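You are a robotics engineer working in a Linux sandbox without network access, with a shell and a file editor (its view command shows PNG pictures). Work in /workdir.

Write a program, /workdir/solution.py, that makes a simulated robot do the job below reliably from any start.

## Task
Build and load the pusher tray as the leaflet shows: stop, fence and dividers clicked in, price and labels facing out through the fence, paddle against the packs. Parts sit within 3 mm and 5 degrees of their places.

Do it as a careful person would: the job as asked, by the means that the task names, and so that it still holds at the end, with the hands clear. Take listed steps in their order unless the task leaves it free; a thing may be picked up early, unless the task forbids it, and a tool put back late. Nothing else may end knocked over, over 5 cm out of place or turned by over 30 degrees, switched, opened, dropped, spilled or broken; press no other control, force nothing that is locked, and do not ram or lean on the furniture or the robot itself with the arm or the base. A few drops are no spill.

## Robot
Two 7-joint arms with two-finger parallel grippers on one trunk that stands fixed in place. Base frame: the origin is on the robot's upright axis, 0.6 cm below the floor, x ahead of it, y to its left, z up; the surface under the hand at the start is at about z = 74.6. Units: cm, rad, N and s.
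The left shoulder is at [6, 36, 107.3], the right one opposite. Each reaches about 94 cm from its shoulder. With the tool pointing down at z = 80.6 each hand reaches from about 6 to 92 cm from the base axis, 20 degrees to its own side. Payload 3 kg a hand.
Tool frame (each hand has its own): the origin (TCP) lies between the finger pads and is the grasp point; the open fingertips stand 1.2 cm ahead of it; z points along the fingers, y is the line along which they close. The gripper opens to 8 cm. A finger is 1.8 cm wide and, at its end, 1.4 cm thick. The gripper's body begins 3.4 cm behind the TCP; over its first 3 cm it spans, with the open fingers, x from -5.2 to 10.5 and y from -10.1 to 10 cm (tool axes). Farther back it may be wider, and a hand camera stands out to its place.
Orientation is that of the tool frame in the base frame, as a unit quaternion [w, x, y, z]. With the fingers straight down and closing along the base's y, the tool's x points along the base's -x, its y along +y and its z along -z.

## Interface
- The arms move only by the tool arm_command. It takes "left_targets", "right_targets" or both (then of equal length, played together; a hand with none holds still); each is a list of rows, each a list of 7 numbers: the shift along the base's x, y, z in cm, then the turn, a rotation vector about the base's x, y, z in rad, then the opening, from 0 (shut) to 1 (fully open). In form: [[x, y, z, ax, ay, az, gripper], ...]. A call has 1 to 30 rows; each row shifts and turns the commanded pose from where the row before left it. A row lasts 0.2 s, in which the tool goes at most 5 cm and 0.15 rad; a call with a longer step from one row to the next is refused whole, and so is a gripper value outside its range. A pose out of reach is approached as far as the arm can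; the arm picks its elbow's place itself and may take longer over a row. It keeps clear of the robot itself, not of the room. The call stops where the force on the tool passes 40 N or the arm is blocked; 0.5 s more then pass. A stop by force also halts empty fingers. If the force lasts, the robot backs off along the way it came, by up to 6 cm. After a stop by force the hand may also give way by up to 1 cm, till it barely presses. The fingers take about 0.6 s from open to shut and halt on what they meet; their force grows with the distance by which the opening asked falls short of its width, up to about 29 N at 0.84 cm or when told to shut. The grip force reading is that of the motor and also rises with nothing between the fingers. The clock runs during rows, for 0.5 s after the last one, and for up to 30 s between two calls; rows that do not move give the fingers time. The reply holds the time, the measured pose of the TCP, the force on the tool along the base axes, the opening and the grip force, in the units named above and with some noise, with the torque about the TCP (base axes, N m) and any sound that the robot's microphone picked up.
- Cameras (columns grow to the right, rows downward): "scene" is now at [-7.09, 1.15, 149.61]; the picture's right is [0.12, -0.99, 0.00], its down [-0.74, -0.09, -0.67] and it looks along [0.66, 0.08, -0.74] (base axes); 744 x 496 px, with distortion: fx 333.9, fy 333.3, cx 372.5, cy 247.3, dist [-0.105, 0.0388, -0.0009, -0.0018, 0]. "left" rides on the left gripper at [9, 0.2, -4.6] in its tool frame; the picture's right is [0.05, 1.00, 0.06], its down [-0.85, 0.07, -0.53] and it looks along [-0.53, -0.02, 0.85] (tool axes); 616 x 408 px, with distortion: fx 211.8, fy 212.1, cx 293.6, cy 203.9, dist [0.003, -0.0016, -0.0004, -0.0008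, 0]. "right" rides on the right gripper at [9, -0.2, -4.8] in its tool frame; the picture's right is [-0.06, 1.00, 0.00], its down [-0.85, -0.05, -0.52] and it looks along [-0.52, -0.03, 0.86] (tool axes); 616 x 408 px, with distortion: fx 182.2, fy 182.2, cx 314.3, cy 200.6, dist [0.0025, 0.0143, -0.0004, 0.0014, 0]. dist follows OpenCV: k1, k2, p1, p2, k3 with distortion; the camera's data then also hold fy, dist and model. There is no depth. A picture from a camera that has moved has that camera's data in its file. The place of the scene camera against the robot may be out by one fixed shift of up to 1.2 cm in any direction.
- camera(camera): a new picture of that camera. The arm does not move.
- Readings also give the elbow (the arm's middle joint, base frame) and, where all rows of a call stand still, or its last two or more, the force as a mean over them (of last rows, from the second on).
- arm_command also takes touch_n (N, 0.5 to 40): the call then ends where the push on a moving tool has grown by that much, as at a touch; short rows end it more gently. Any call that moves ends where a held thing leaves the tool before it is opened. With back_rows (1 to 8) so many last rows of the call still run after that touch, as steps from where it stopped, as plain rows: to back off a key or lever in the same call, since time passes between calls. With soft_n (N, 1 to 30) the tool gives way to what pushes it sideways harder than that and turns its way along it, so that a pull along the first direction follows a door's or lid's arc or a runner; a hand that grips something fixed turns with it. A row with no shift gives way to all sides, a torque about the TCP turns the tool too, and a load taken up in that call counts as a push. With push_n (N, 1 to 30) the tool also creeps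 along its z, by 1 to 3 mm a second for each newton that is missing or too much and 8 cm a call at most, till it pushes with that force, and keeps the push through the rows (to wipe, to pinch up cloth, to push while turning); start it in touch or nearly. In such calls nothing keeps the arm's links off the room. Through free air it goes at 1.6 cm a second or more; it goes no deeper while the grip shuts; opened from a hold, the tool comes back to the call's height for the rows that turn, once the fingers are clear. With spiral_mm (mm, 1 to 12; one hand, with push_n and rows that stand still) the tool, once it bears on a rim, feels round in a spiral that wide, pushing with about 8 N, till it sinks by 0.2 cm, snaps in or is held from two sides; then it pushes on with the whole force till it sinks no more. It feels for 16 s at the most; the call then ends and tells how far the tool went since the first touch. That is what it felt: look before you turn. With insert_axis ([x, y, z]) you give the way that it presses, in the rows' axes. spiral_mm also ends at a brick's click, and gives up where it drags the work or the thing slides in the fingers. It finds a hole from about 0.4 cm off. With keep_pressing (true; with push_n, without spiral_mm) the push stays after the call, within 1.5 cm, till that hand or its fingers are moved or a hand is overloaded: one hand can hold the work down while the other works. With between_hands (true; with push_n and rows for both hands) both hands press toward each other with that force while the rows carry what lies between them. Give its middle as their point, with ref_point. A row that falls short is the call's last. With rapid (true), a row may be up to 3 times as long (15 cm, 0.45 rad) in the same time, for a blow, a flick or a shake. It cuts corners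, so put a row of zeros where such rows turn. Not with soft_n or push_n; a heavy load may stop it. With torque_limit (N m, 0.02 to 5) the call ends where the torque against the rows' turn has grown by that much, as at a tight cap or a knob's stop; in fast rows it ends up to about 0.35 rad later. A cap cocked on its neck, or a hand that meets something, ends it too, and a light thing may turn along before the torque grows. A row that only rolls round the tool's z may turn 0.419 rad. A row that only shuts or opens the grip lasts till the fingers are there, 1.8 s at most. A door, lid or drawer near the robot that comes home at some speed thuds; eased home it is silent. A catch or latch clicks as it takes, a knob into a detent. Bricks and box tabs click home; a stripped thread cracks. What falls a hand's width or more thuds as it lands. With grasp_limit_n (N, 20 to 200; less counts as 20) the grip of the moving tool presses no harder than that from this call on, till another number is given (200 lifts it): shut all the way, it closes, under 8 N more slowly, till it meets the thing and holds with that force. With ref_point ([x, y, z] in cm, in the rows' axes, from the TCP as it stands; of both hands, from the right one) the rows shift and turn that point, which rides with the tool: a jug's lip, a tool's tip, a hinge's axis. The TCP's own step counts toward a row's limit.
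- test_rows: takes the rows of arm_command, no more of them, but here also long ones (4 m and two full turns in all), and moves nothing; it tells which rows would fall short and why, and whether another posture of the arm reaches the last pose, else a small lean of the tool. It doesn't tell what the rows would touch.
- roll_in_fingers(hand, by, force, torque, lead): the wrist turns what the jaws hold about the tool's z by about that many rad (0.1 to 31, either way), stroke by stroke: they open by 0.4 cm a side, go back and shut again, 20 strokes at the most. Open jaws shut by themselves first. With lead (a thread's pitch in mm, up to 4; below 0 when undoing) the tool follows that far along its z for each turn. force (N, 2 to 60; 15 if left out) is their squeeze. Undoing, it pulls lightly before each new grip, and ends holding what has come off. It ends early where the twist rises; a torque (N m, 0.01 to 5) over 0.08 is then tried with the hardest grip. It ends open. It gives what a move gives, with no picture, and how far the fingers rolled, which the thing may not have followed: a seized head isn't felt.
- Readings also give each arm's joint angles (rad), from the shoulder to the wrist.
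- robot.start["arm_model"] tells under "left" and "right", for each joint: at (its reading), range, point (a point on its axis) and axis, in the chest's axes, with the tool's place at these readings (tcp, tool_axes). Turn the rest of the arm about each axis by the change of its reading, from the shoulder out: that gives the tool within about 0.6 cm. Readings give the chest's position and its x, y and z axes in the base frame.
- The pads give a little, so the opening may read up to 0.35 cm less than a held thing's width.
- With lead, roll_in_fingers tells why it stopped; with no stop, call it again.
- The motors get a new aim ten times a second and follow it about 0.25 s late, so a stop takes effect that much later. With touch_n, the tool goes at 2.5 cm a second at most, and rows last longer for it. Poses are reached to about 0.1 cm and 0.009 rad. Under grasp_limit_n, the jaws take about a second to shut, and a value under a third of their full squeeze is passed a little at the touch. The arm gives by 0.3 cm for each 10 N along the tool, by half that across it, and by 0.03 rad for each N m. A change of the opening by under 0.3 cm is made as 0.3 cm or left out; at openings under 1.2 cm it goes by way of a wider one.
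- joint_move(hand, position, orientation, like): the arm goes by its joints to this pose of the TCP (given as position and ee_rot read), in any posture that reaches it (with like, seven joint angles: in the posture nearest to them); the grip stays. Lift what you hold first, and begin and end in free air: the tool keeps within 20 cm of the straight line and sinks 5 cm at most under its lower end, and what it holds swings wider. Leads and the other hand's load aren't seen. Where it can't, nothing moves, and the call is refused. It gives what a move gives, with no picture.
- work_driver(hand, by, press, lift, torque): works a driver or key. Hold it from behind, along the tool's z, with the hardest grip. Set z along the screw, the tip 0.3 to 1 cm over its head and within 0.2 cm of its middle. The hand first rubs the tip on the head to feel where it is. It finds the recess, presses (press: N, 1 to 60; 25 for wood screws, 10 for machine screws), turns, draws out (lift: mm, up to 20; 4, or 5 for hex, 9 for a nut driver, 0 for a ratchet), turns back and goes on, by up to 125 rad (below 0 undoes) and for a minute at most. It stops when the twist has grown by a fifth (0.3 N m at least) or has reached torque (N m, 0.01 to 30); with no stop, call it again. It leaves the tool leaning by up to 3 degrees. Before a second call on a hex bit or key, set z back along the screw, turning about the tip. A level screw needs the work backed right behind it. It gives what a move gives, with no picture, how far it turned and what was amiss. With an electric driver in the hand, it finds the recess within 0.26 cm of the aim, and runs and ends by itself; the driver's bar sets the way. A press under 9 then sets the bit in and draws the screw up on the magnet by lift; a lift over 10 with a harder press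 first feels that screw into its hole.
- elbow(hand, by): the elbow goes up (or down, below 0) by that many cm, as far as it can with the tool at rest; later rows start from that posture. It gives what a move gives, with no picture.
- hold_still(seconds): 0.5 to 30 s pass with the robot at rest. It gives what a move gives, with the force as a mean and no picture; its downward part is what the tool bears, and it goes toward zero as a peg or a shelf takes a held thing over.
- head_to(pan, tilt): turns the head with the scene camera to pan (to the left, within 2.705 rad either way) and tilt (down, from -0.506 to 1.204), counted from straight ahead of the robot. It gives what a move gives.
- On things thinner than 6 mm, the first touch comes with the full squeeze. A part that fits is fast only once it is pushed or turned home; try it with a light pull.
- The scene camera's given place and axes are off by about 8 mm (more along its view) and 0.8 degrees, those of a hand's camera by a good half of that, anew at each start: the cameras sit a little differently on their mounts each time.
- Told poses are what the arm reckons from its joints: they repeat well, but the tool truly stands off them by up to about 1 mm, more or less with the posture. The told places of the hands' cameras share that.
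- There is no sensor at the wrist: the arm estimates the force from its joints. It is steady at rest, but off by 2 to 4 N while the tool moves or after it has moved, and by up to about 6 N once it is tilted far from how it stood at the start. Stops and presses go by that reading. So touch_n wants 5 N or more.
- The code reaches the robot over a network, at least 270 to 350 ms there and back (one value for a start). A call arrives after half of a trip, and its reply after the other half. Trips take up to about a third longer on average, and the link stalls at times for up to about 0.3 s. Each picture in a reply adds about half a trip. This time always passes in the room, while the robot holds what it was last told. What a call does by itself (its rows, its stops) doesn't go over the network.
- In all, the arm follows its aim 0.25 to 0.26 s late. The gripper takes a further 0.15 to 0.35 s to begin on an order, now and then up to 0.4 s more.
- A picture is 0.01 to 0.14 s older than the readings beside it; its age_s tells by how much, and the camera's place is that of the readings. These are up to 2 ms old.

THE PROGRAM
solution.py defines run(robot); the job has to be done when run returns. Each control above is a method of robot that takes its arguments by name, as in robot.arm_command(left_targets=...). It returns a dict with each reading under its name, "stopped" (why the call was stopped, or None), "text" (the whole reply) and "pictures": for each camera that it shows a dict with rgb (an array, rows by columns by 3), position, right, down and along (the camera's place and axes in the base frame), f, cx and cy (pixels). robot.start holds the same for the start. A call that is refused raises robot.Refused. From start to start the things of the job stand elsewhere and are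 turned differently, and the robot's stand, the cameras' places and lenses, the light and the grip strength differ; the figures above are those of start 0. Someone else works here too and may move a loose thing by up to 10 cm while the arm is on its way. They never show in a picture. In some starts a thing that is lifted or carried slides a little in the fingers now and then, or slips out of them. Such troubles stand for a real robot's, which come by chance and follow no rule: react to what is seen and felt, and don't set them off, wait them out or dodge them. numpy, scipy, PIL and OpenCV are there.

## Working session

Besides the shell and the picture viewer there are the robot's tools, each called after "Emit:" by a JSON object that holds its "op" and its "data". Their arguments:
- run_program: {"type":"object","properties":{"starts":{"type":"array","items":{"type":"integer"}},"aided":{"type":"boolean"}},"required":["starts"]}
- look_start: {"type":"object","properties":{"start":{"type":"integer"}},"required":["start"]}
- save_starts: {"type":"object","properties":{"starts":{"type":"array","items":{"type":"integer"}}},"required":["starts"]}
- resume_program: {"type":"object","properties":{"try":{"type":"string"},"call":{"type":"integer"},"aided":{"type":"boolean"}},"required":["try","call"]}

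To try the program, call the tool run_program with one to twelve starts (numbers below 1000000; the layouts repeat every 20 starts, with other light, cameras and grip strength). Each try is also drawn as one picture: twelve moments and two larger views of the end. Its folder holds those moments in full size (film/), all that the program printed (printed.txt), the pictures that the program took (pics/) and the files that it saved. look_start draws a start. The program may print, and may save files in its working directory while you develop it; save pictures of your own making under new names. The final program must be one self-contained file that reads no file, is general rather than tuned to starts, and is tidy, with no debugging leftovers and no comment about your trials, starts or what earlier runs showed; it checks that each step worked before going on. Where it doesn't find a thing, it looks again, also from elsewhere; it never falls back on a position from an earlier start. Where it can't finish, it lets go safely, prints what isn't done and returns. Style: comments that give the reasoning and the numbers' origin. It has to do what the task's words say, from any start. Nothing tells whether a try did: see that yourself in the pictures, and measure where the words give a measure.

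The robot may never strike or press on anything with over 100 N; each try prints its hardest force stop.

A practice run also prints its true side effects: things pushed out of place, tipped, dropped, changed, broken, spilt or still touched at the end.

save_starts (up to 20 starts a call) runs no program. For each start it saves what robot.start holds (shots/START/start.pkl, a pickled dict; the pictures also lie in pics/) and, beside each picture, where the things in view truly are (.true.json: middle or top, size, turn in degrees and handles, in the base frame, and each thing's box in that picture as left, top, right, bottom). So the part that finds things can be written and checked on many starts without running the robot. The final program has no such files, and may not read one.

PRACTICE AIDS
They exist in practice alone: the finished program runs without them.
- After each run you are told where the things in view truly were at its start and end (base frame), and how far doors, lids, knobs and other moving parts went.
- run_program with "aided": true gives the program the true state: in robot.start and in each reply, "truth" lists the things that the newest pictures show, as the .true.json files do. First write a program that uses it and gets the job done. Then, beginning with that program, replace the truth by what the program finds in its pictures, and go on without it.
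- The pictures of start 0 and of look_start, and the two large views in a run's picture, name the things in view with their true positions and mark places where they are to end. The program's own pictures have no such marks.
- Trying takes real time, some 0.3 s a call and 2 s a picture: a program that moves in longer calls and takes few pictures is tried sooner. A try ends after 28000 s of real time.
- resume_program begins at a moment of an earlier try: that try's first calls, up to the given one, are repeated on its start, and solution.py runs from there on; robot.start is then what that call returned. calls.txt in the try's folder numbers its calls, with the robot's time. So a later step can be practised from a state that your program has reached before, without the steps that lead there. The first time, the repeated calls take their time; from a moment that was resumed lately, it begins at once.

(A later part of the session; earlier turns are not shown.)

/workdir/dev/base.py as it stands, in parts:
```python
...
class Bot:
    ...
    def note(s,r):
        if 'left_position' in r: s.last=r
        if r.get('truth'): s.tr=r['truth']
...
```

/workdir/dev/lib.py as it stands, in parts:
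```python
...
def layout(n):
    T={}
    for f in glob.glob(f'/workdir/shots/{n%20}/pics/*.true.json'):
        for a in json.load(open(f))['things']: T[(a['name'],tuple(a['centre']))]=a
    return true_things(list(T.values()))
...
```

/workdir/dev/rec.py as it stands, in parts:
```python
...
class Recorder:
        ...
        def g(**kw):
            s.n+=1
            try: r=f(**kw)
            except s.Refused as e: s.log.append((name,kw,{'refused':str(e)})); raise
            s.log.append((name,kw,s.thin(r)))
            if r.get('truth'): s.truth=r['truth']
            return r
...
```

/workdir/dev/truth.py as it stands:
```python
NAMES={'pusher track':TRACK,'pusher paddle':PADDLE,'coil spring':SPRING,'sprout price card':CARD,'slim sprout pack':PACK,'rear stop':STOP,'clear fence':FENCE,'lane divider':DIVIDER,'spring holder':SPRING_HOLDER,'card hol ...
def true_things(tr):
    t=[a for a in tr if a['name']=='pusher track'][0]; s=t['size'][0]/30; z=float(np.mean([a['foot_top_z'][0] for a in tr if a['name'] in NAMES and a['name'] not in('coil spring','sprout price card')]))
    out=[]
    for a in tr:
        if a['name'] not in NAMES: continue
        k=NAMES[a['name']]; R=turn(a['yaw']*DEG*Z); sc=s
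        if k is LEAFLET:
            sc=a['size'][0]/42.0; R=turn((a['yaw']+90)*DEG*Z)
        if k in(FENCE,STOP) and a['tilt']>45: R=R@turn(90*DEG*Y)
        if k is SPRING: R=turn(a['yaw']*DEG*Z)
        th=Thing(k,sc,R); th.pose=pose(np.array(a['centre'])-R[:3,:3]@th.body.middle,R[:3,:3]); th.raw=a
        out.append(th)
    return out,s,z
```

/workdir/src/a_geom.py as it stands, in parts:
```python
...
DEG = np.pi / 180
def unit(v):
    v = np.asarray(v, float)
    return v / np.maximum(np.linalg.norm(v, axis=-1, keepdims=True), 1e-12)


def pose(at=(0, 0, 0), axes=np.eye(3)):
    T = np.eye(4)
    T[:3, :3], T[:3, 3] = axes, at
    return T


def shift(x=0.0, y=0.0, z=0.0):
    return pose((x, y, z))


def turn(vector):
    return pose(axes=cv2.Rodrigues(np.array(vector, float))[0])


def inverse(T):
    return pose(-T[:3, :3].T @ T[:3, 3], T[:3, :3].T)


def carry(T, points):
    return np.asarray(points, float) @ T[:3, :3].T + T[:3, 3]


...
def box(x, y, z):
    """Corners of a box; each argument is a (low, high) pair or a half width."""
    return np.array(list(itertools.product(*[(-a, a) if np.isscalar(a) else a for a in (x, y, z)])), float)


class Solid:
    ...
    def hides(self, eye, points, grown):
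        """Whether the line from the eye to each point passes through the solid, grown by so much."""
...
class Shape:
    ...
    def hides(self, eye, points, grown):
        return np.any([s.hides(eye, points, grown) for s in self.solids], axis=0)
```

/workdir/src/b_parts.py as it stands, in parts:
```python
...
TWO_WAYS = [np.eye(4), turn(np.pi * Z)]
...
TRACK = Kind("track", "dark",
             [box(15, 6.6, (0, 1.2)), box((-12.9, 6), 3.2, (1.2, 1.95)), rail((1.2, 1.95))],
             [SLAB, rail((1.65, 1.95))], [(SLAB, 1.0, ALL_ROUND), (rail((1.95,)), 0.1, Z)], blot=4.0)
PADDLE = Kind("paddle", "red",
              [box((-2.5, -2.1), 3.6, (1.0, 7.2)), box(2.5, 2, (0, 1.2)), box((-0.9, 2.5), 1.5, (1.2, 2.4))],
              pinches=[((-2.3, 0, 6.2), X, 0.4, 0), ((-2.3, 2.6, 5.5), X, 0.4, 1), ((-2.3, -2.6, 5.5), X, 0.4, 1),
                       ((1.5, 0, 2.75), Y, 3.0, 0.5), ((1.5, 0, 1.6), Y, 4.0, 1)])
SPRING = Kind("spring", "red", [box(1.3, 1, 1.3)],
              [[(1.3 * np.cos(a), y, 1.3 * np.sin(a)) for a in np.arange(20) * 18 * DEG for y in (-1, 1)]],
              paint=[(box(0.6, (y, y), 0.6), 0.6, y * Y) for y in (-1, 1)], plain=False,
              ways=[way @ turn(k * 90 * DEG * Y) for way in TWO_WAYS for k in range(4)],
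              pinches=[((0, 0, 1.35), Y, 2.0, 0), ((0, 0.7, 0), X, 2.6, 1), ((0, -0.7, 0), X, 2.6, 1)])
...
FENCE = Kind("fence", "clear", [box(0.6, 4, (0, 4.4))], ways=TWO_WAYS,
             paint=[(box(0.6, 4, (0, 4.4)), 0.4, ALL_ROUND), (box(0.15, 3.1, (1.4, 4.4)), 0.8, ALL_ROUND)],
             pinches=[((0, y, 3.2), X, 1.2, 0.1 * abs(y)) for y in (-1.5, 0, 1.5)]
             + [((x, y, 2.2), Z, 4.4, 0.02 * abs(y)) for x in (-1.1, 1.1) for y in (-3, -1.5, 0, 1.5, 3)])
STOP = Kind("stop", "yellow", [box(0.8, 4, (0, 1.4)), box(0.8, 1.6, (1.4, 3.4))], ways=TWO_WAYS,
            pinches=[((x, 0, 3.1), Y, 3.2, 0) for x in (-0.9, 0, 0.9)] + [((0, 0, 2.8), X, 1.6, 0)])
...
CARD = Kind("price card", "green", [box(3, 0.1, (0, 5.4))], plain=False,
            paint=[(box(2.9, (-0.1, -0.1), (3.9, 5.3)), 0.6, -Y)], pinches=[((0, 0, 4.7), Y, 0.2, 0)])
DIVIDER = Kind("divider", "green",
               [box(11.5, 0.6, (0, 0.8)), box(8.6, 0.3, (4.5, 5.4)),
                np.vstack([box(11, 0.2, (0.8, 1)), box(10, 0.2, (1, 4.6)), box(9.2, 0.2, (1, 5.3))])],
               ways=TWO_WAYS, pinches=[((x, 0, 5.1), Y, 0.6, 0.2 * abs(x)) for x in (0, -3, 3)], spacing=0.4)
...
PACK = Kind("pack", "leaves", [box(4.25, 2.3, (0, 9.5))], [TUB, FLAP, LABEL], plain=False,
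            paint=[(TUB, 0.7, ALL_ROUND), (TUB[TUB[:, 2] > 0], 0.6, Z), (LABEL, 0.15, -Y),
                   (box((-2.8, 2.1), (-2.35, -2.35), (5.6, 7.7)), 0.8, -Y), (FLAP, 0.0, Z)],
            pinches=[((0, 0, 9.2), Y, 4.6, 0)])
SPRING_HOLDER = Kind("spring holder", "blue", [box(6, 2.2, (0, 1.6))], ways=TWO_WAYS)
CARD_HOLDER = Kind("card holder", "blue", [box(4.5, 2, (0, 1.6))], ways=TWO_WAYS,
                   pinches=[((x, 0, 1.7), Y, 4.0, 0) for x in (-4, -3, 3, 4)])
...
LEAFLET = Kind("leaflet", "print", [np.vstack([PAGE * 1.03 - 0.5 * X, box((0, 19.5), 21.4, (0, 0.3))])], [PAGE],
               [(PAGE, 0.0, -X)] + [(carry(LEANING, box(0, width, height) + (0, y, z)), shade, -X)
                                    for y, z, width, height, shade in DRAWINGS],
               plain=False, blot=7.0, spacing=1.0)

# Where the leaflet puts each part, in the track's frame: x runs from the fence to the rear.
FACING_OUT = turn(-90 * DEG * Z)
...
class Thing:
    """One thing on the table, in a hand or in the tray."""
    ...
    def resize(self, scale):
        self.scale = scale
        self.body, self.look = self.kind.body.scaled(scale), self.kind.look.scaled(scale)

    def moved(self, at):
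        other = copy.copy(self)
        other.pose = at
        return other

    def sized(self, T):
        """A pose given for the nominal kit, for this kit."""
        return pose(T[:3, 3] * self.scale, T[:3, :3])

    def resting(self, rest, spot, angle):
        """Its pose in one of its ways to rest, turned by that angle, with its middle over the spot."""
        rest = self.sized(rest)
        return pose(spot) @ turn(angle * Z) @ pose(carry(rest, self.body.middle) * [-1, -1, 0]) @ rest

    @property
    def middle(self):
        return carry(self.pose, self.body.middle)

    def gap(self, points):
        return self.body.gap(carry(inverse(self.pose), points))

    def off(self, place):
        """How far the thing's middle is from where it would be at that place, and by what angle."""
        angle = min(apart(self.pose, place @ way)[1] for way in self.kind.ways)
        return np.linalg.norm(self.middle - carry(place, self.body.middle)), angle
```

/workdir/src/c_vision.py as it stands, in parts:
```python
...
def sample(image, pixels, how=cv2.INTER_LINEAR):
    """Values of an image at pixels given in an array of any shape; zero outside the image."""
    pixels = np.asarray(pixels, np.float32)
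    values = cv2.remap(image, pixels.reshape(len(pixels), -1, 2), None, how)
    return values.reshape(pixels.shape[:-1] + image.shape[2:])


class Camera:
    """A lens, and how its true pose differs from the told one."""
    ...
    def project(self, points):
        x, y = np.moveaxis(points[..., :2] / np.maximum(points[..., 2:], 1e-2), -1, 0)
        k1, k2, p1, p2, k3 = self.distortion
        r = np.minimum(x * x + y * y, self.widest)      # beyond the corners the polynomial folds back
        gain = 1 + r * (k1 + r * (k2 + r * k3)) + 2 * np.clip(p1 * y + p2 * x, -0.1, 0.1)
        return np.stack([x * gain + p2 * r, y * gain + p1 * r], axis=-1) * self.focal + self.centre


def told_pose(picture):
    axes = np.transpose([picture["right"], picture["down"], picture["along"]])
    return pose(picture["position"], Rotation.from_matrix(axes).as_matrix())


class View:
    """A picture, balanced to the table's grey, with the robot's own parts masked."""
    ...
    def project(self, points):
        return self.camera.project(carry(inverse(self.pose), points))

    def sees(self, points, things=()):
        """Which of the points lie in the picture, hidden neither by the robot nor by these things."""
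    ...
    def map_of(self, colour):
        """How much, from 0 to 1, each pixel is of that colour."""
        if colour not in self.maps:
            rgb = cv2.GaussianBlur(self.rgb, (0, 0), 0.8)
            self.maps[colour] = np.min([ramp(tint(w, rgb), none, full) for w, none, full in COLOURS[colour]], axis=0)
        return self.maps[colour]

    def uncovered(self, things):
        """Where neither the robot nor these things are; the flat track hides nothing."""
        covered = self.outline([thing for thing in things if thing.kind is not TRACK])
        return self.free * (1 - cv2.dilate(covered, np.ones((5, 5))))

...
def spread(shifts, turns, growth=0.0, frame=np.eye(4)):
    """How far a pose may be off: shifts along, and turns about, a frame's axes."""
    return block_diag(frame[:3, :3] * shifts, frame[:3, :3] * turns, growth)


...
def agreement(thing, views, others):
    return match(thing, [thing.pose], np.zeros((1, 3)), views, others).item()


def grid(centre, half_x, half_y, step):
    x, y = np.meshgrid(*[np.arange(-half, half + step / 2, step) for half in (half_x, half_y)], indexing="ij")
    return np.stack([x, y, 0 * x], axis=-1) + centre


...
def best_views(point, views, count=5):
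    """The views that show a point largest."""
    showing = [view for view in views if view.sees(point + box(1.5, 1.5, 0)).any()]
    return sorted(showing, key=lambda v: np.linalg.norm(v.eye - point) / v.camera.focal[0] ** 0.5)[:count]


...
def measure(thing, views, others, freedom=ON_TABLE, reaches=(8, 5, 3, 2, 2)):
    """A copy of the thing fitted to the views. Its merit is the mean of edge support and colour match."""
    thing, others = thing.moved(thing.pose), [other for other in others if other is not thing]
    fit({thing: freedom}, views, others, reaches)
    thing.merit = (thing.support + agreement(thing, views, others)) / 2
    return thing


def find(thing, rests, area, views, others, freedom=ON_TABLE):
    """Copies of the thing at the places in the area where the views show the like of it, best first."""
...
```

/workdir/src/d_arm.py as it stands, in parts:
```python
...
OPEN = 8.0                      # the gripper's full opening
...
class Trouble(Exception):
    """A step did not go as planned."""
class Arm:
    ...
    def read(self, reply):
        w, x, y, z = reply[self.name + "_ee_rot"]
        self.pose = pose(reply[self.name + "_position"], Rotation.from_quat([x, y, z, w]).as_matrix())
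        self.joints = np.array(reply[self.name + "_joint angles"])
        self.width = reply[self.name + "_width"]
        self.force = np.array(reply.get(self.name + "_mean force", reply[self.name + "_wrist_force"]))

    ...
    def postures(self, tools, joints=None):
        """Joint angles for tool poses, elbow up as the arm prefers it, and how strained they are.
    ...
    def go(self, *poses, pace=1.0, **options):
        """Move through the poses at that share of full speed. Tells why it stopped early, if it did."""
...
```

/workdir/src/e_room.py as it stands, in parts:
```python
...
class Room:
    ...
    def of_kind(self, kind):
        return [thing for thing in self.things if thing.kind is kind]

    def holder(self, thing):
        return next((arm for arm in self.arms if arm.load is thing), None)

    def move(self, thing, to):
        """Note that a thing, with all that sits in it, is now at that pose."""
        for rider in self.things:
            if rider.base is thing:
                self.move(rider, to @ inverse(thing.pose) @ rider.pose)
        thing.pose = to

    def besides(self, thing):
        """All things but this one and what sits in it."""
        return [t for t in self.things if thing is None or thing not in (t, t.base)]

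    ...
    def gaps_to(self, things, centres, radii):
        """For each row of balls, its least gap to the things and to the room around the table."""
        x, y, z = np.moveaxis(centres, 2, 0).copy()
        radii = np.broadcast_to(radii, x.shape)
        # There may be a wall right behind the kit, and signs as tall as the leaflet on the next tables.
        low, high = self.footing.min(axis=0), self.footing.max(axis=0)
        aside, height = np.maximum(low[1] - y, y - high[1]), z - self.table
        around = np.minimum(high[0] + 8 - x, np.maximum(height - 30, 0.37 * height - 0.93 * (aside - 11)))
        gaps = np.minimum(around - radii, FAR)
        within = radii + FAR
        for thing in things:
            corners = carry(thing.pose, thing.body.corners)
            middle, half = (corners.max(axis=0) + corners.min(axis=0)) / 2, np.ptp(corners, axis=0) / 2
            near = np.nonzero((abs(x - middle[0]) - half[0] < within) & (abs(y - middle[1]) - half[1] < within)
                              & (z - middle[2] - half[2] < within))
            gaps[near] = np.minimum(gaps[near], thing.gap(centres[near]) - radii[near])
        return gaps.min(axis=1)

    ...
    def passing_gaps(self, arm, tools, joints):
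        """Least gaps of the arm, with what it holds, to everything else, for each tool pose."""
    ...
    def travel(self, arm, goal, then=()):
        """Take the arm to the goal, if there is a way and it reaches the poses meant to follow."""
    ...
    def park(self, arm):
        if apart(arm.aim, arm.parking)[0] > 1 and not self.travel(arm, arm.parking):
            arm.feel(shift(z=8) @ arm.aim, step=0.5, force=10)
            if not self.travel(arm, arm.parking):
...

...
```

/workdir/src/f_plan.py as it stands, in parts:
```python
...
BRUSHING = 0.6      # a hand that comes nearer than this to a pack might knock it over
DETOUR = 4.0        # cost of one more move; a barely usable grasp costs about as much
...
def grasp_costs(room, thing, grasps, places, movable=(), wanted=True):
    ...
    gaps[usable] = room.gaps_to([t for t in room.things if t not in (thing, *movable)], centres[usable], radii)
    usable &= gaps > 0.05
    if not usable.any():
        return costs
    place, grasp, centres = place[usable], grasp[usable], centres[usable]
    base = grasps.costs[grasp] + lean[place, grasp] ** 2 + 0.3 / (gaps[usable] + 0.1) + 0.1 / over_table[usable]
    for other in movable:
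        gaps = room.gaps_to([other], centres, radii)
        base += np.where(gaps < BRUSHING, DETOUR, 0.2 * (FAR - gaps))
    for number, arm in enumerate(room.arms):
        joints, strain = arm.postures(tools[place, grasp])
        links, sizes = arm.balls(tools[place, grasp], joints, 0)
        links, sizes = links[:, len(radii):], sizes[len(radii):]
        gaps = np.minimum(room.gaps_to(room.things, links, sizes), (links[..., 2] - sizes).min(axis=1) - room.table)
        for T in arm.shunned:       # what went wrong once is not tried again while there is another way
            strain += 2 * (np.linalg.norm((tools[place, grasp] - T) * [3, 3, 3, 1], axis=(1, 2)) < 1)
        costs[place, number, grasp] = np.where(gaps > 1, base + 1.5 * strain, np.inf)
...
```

```bash
cd /workdir && python - <<'E'
p='/workdir/src/e_room.py'; s=open(p).read()
s=s.replace("0.37 * height - 0.93 * (aside - 11)","0.7 * (height + 11 - aside)")
open(p,'w').write(s)
p='/workdir/src/f_plan.py'; s=open(p).read()
s=s.replace("np.where(gaps < BRUSHING, DETOUR,","np.where(gaps < BRUSHING, 1.5 * DETOUR,")
open(p,'w').write(s)
E
cat > src/g_eyes.py <<'E'
# ---------------------------------------------------------------------------------------------
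# Looking: where to hold the cameras, and keeping the room's things up to date
# ---------------------------------------------------------------------------------------------

FOUND = 0.5         # the least merit of a thing that is really there
SUPPORTED = 0.4     # the least edge support of a thing that is where it was expected
ROUGHLY = spread((2, 2, 0), (0, 0, 0.2), 0.07)
TRACK_FREEDOM = spread((0.3, 0.3, 0.01), (0.0003, 0.0003, 0.03))


class Eyes:
    def __init__(self, robot, room):
        self.robot, self.room = robot, room
        pictures = robot.start["pictures"]
        self.cameras = {name: Camera(name, picture) for name, picture in pictures.items()}
        self.mounts = {arm: inverse(arm.pose) @ told_pose(pictures[arm.name]) for arm in room.arms}

    def picture(self, arm=None):
        """A view from that arm's camera, or from the scene camera."""
        name = arm.name if arm else "scene"
        picture = self.robot.camera(camera=name)["pictures"][name]
        balls = [a.balls(a.pose, a.joints, a.width) for a in self.room.arms]
        return View(self.cameras[name], picture, [(centres[0], radii) for centres, radii in balls],
                    self.area(self.room.footing.mean(axis=0) - 4 * X, 23, 42, 2).reshape(-1, 3))

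    def area(self, middle, half_x, half_y, step=0.6):
        return grid((*middle[:2], self.room.table), half_x, half_y, step)

    def look(self, arm, points, bearings, elevation, distance):
        """A view of the points, as nearly as can be along one of the bearings, that steep and from that far."""
        room, points = self.room, np.reshape(points, (-1, 3))
        bearing, steep, extra, nod = np.reshape(np.meshgrid(
            bearings[0] + np.arange(0, 360, 18) * DEG, np.arange(elevation % 12 + 18, 90, 12) * DEG,
            (0, 6, 13, 22), (0, 20 * DEG)), (4, -1))
        level = np.c_[np.cos(bearing), np.sin(bearing), 0 * bearing]
        sight, along = [level * np.cos(a)[:, None] - np.outer(np.sin(a), Z) for a in (steep, steep + nod)]
        eyes = np.tile(np.eye(4), (len(level), 1, 1))
        eyes[:, :3] = np.stack([np.cross(Z, level), np.cross(along, np.cross(Z, level)), along,
                                points.mean(axis=0) - sight * (distance + extra)[:, None]], axis=2)
        tools = eyes @ inverse(self.mounts[arm])
        joints, strain = arm.postures(tools)
        off_bearing = np.arccos(np.cos(np.subtract.outer(bearing, bearings)).max(axis=1))
        costs = 2 * strain + off_bearing / (25 * DEG) + abs(steep / DEG - elevation) / 14 + extra / 8 + nod
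        for T in arm.shunned:
            costs += 3 * (np.linalg.norm((tools - T)[:, :3, 3], axis=1) < 6)
        choices = []
        for number in np.argsort(costs):
            if np.isinf(costs[number]) or len(choices) > 5 and costs[number] > sorted(choices)[5][0]:
                break
            if room.passing_gaps(arm, tools[[number]], joints[[number]])[0] > 2.5:
                hidden = self.hidden(points, eyes[number], arm.balls(tools[number], joints[number], OPEN), arm)
                choices.append((costs[number] + 8 * hidden.mean(), number))
        if not arm.load:
            arm.opening = OPEN
        for _, number in sorted(choices)[:6]:
            if room.travel(arm, tools[number]):
                return self.picture(arm)
        return None

    def hidden(self, points, eye, own_balls, arm):
        """Which points a camera at that pose would not see for the arms or the things."""
        other, place = self.room.other(arm), eye[:3, 3]
        rays, far = unit(points - place), np.linalg.norm(points - place, axis=1)
        hidden = np.zeros(len(points), bool)
        for centres, radii in (own_balls, other.balls(other.pose, other.joints, other.width)):
            ahead = rays @ (centres[0] - place).T
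            across = ((centres[0] - place) ** 2).sum(axis=1) - ahead ** 2
            hidden |= ((across < radii ** 2) & (ahead > 2.5) & (ahead < far[:, None])).any(axis=1)
        for thing in self.room.things:
            if thing.gap(points).min() > 0.05:      # not the one that is being looked at
                back = inverse(thing.pose)
                hidden |= thing.body.hides(carry(back, place), carry(back, points), 0)
        return hidden

    def sweep(self, arm, sights):
        """Views for rows of (point, bearing outward from the shoulder's, elevation, distance), in degrees."""
        self.room.park(self.room.other(arm))
        views = []
        for point, bearing, elevation, distance in sights:
            out = point - arm.shoulder
            views.append(self.look(arm, point, [np.arctan2(out[1], out[0]) + bearing * DEG * arm.side], elevation, distance))
        return [view for view in views if view]

    def nearer_arm(self, point):
        return min(self.room.arms, key=lambda arm: np.linalg.norm(point - arm.shoulder))

    def views_of_table(self, round_):
        """Four views by each hand, of the table before the track and beside it; other ones in each round."""
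        middle, views = self.room.track.middle, []
        for arm in self.room.arms:
            views += self.sweep(arm, [(middle + (x, y * arm.side, 2), bearing - 35 * round_, elevation, 36 + 4 * round_)
                                      for x, y, bearing, elevation in
                                      ((-17, 6, 20, 78), (14, 30, 0, 65), (0, 32, 50, 60), (-12, 30, 0, 75))])
        return views

    # The first look round

    def find_track_and_leaflet(self):
        """Both are large enough for the scene camera, which tells the hands where they may go."""
        room = self.room
        for head in (None, (0, 0.95), (0.35, 0.85), (-0.35, 0.85)):
            if head:
                self.robot.head_to(pan=head[0], tilt=head[1])
            scene = [self.picture()]
            found = find(Thing(TRACK, 1, np.eye(4)), TRACK.rests[:1], self.area(60 * X, 32, 45, 1), scene, [], ROUGHLY)
            if found and found[0].merit > 0.7 * FOUND:
                room.things = found[:1]
                room.footing = box((-28, 45), 45, (0,)) + room.track.pose[:3, 3]
                self.find_leaflet(scene)
                if room.of_kind(LEAFLET):
                    return scene
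        raise Trouble("the track and the leaflet are not to be seen")

    def find_leaflet(self, views):
        room = self.room
        room.things = [thing for thing in room.things if thing.kind is not LEAFLET]
        found = find(Thing(LEAFLET, 1, np.eye(4)), [np.eye(4)], self.area(room.track.middle + 28 * X, 16, 30, 1),
                     views, room.things, ROUGHLY)[:2]
        # Its three columns of drawings are much alike, so a match may be one column off.
        found += [measure(page.moved(page.pose @ shift(y=y * page.scale)), views, room.things, ROUGHLY, (12, 8, 5, 3, 2))
                  for page in found for y in (-13, 0, 13)]
        room.things += sorted([page for page in found if page.merit > 0.6 * FOUND], key=lambda page: page.merit)[-1:]

    def calibrate(self, round_):
        """Views from all sides give the track's pose and size, the table's height and how the cameras sit."""
        room, views = self.room, []
        track = room.track
        for arm in room.arms:
            views += self.sweep(arm, [(track.middle, bearing + 15 * round_, elevation, 29)
                                      for bearing, elevation in ((-55, 60), (0, 45), (10, 80), (75, 58))])
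        cameras = [self.cameras[arm.name] for arm in room.arms]
        freedom = spread((3, 3, 1.5), (0.001, 0.001, 0.1), 0.07)
        for guess in find(track, TRACK.rests[:1], self.area(track.middle, 14, 14, 1), views, [], ROUGHLY)[:1] + [track]:
            guess = guess.moved(guess.pose)
            fit({guess: freedom}, views, room.of_kind(LEAFLET), (24, 16, 10, 6, 4), cameras)
            # Only the rail tells the track's front from its rear.
            guess = max((measure(guess.moved(guess.pose @ way), views, []) for way in TWO_WAYS), key=lambda t: t.merit)
            fit({guess: freedom}, views, room.of_kind(LEAFLET), (4, 3, 2, 2), cameras)
            if guess.support > 0.65 and len(views) > 5:
                track.resize(guess.scale)
                track.pose = pose(guess.pose[:3, 3]) @ turn(np.arctan2(guess.pose[1, 0], guess.pose[0, 0]) * Z)
                room.table = room.footing[:, 2] = track.pose[2, 3]
                return views
            for owner in [*cameras, *views]:
                owner.error = np.eye(4)
        raise Trouble("the track could not be measured")

    def find_parts(self, views):
        """Find the loose parts, the plainest first, so that each is out of the way of the next search."""
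        room = self.room
        missing = [Thing(kind, room.track.scale, np.eye(4)) for kind in
                   (DIVIDER, DIVIDER, PADDLE, STOP, SPRING_HOLDER, CARD_HOLDER, PACK, PACK, PACK, FENCE)]
        for round_ in range(3):
            views = views + self.views_of_table(round_)
            found = []
            for thing in missing:
                if self.search(thing, self.area(room.track.middle, 34, 54), views):
                    room.things.append(thing)
                    found.append(thing)
            for thing in found:     # once more, now that it is known what hides what
                self.search(thing, self.area(thing.middle, 1.2, 1.2), views)
                missing.remove(thing)
            if not missing:
                break
            views = []
        for kind, holder_kind, seat in HELD_IN:
            for holder in room.of_kind(holder_kind):
                room.things.append(Thing(kind, holder.scale, holder.pose @ holder.sized(seat)))
                room.things[-1].base = holder
        if missing:
            raise Trouble("not found: " + ", ".join(thing.kind.name for thing in missing))
        room.footing = np.vstack([carry(thing.pose, thing.body.corners) for thing in room.things])
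        room.footing[:, 2], room.unseen = room.table, 0

    # Looking again

    def search(self, thing, area, views):
        """Seek a thing on the bare table, first on the face that it mostly lies on. Tells whether it was found."""
        rests = thing.kind.rests
        usual = rests[1:2] if thing.kind in (FENCE, STOP) else rests[:1]
        others = self.room.besides(thing)
        found = find(thing, usual, area, views, others)
        if thing.kind is not TRACK and not (found and found[0].merit > 0.65):
            for rest in rests:
                found += find(thing, [rest], area, views, others) if rest is not usual[0] else []
        best = max(found, key=lambda candidate: candidate.merit, default=None)
        note("search", thing, best)  # DEV
        if not best or best.merit < FOUND:
            return False
        thing.base = None
        self.room.move(thing, best.pose)
        return True

    def confirm(self, thing, views):
        """Whether the views show the thing about where it was; if so, its pose is brought up to date."""
        if thing.base and not self.confirm(thing.base, views):
            return False
        if thing.kind is TRACK:
            freedom = TRACK_FREEDOM
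        elif thing.base:
            freedom = spread((0.2, 0.2, 0.1), (0.03, 0.03, 0.03))
        else:
            freedom = ON_TABLE
        seen = thing.moved(thing.pose)
        others = [t for t in self.room.things if t is not thing]
        fit({seen: freedom}, views, others, (10, 6, 4, 3, 2))
        note("confirm", thing, seen, agreement(seen, views, others))  # DEV
        if seen.support < SUPPORTED:
            return False
        self.room.move(thing, seen.pose)
        return True

    def strayed(self, view):
        """The loose things that this view should show well, and does not."""
        room = self.room
        for thing in room.things:
            if not thing.base and thing.kind not in (LEAFLET, TRACK, SPRING, CARD) and not room.holder(thing):
                others, points = room.besides(thing), carry(thing.pose, thing.look.points[::4])
                clear = sample(view.uncovered(others), view.project(points)).mean()
                if clear > 0.8 and unit(view.eye - thing.middle)[2] > 0.45:
                    note("strayed", thing, None, agreement(thing, [view], others))  # DEV
                    if agreement(thing, [view], others) < 0.25:
                        yield thing

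    def locate(self, thing, around):
        """Find a thing that is not where it was: first from close above that point, then on the whole table."""
        arm = self.nearer_arm(around)
        for round_ in range(4):
            if round_ < 2:
                views = self.sweep(arm, [(around, bearing + 40 * round_, elevation, 30)
                                         for bearing, elevation in ((-50, 58), (0, 85), (50, 58))])
                area = self.area(around, 18, 18)
            else:
                views, area = self.views_of_table(round_ - 2), self.area(self.room.track.middle, 34, 54)
            if not views:
                continue
            carrier = thing
            while carrier.base:
                carrier = carrier.base
            if carrier is not thing:
                near = best_views(thing.middle, views)
                if (self.confirm(carrier, near) or self.search(carrier, area, views)) and self.confirm(thing, near):
                    return
            if self.search(thing, area, views):
                return
        raise Trouble(f"the {thing.kind.name} is nowhere to be seen")

    def read_card(self, card):
        """Turn the card's pose so that its printed side, which has the green band, is where it is seen."""
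        arm, views = self.nearer_arm(card.middle), []
        self.room.park(self.room.other(arm))
        sides = [card.moved(card.pose @ way) for way in TWO_WAYS]
        bearings = [np.arctan2(side.pose[1, 1], side.pose[0, 1]) for side in sides]
        others = [t for t in self.room.things if t not in (card, card.base)]
        for _ in range(3):
            view = self.look(arm, carry(card.pose, card.look.points[::6]), bearings, 40, 18)
            if not view or not self.confirm(card, [view]):
                return False
            front = card.moved(card.pose @ TWO_WAYS[int((view.eye - card.middle) @ card.pose[:3, 1] > 0)])
            band = carry(front.pose, card.scale * (grid(0, 2.5, 0.5, 0.25).reshape(-1, 3)[:, [0, 2, 1]] + (0, -0.1, 4.6)))
            shown = view.sees(band, others)
            if shown.mean() > 0.5 and unit(front.middle - view.eye) @ front.pose[:3, 1] > 0.25:
                green = sample(view.map_of("green"), view.project(band[shown])).mean()
                note("card", card, None, green)  # DEV
                card.pose = front.pose @ TWO_WAYS[int(green < 0.2)]
                return True
            arm.shunned.append(arm.pose)
        return False

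    def measure_load(self, arm, views, with_track):
        """See how the load sits in the fingers, in which it may have slid. Tells whether it was seen.

        The track is measured in the same views, so that errors of the cameras' poses cancel.
        """
        room, load = self.room, arm.load
        others = [t for t in room.things if t not in (load, room.track)]
        slip = spread((0.6, 0.05, 0.6), (0.015, 0.15, 0.015), frame=arm.pose)
        slip[:3, 3:6] = np.cross(slip[3:6, 3:6].T, (load.pose - arm.pose)[:3, 3]).T       # it turns about the pads
        results = []
        for x, z, angle in [(0, 0, 0), (0, 1, 0), (1, 0, 0), (-1, 0, 0), (0, 0, 0.2), (0, 0, -0.2), (0, -1, 0)]:
            seen = load.moved(arm.pose @ shift(x, 0, z) @ turn(angle * Y) @ arm.hold)
            track = room.track.moved(room.track.pose)
            fit({seen: slip, track: TRACK_FREEDOM} if with_track else {seen: slip}, views, others, (12, 8, 5, 3, 2, 2))
            results.append((seen, track))
            if seen.support > 0.6:
                break
        seen, track = max(results, key=lambda result: result[0].support)
        note("load", load, seen, len(results), track.support if with_track else 0)  # DEV
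        if seen.support < SUPPORTED or with_track and track.support < SUPPORTED:
            return False
        arm.hold = inverse(arm.pose) @ seen.pose
        room.move(load, seen.pose)
        room.move(room.track, track.pose)
        return True
E
python - <<'E'
p='/workdir/src/e_room.py'; s=open(p).read()
s=s.replace('''    def holder(self''','''    @property
    def track(self):
        return self.things[0]

    def holder(self''')
open(p,'w').write(s)
p='/workdir/src/b_parts.py'; s=open(p).read()
s=s.replace("# Where the leaflet puts each part","HELD_IN = [(SPRING, SPRING_HOLDER, shift(z=2.0)), (CARD, CARD_HOLDER, shift(z=0.4))]\n\n# Where the leaflet puts each part")
open(p,'w').write(s)
E
python - <<'E'
exec(open('/workdir/dev/lib.py').read())
for n in range(6):
    th,s,z=layout(n); g=lambda k:[t for t in th if t.kind is k][0]
    print(n,(inverse(g(SPRING_HOLDER).pose)@g(SPRING).pose)[:3,3]/s,g(SPRING).raw['yaw']-g(SPRING_HOLDER).raw['yaw'])
for k in (TRACK,PADDLE,SPRING,FENCE,STOP,CARD,DIVIDER,PACK,CARD_HOLDER): print(k.name,[r[2,:].round(2).tolist() for r in k.rests])
E
```

```text
0 [0.   0.   2.02] 180.0
1 [0.   0.   2.03] 180.0
2 [0.   0.   2.02] 180.0
3 [0.   0.   1.92] 1.0
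4 [0.   0.   2.01] 180.0
5 [0.   0.   1.98] 183.0
track [[0.0, 0.0, 1.0, 0.0], [1.0, 0.0, 0.0, 15.0], [0.0, -1.0, 0.0, 6.6], [0.0, 1.0, 0.0, 6.6], [-1.0, 0.0, 0.0, 15.0], [0.0, 0.0, -1.0, 1.95]]
paddle [[0.0, 0.0, 1.0, 0.0], [1.0, 0.0, 0.0, 2.5], [-0.33, 0.94, 0.0, 2.71], [-0.33, -0.94, 0.0, 2.71], [-1.0, 0.0, 0.0, 2.5], [-0.64, -0.71, -0.3, 3.37], [-0.64, 0.71, -0.3, 3.37], [-0.72, 0.0, -0.69, 3.47]]
spring [[0.0, 0.0, 1.0, 1.3], [0.0, 1.0, 0.0, 1.0]]
fence [[0.0, 0.0, 1.0, 0.0], [1.0, 0.0, 0.0, 0.6], [0.0, 1.0, 0.0, 4.0], [0.0, 0.0, -1.0, 4.4]]
stop [[0.0, 0.0, 1.0, 0.0], [1.0, 0.0, 0.0, 0.8], [0.0, 0.0, -1.0, 3.4]]
price card [[0.0, 1.0, 0.0, 0.1], [0.0, -1.0, 0.0, 0.1]]
divider [[0.0, 0.0, 1.0, 0.0], [0.0, 1.0, -0.07, 0.65], [0.0, 0.0, -1.0, 5.4]]
pack [[0.0, 0.0, 1.0, 0.0], [1.0, 0.0, 0.0, 4.25], [0.0, 1.0, 0.0, 2.3], [0.0, -1.0, 0.0, 2.3], [-1.0, 0.0, 0.0, 4.25], [0.0, 0.0, -1.0, 9.5]]
card holder [[0.0, 0.0, 1.0, 0.0], [1.0, 0.0, 0.0, 4.5], [0.0, 1.0, 0.0, 2.0], [0.0, 0.0, -1.0, 1.6]]
```

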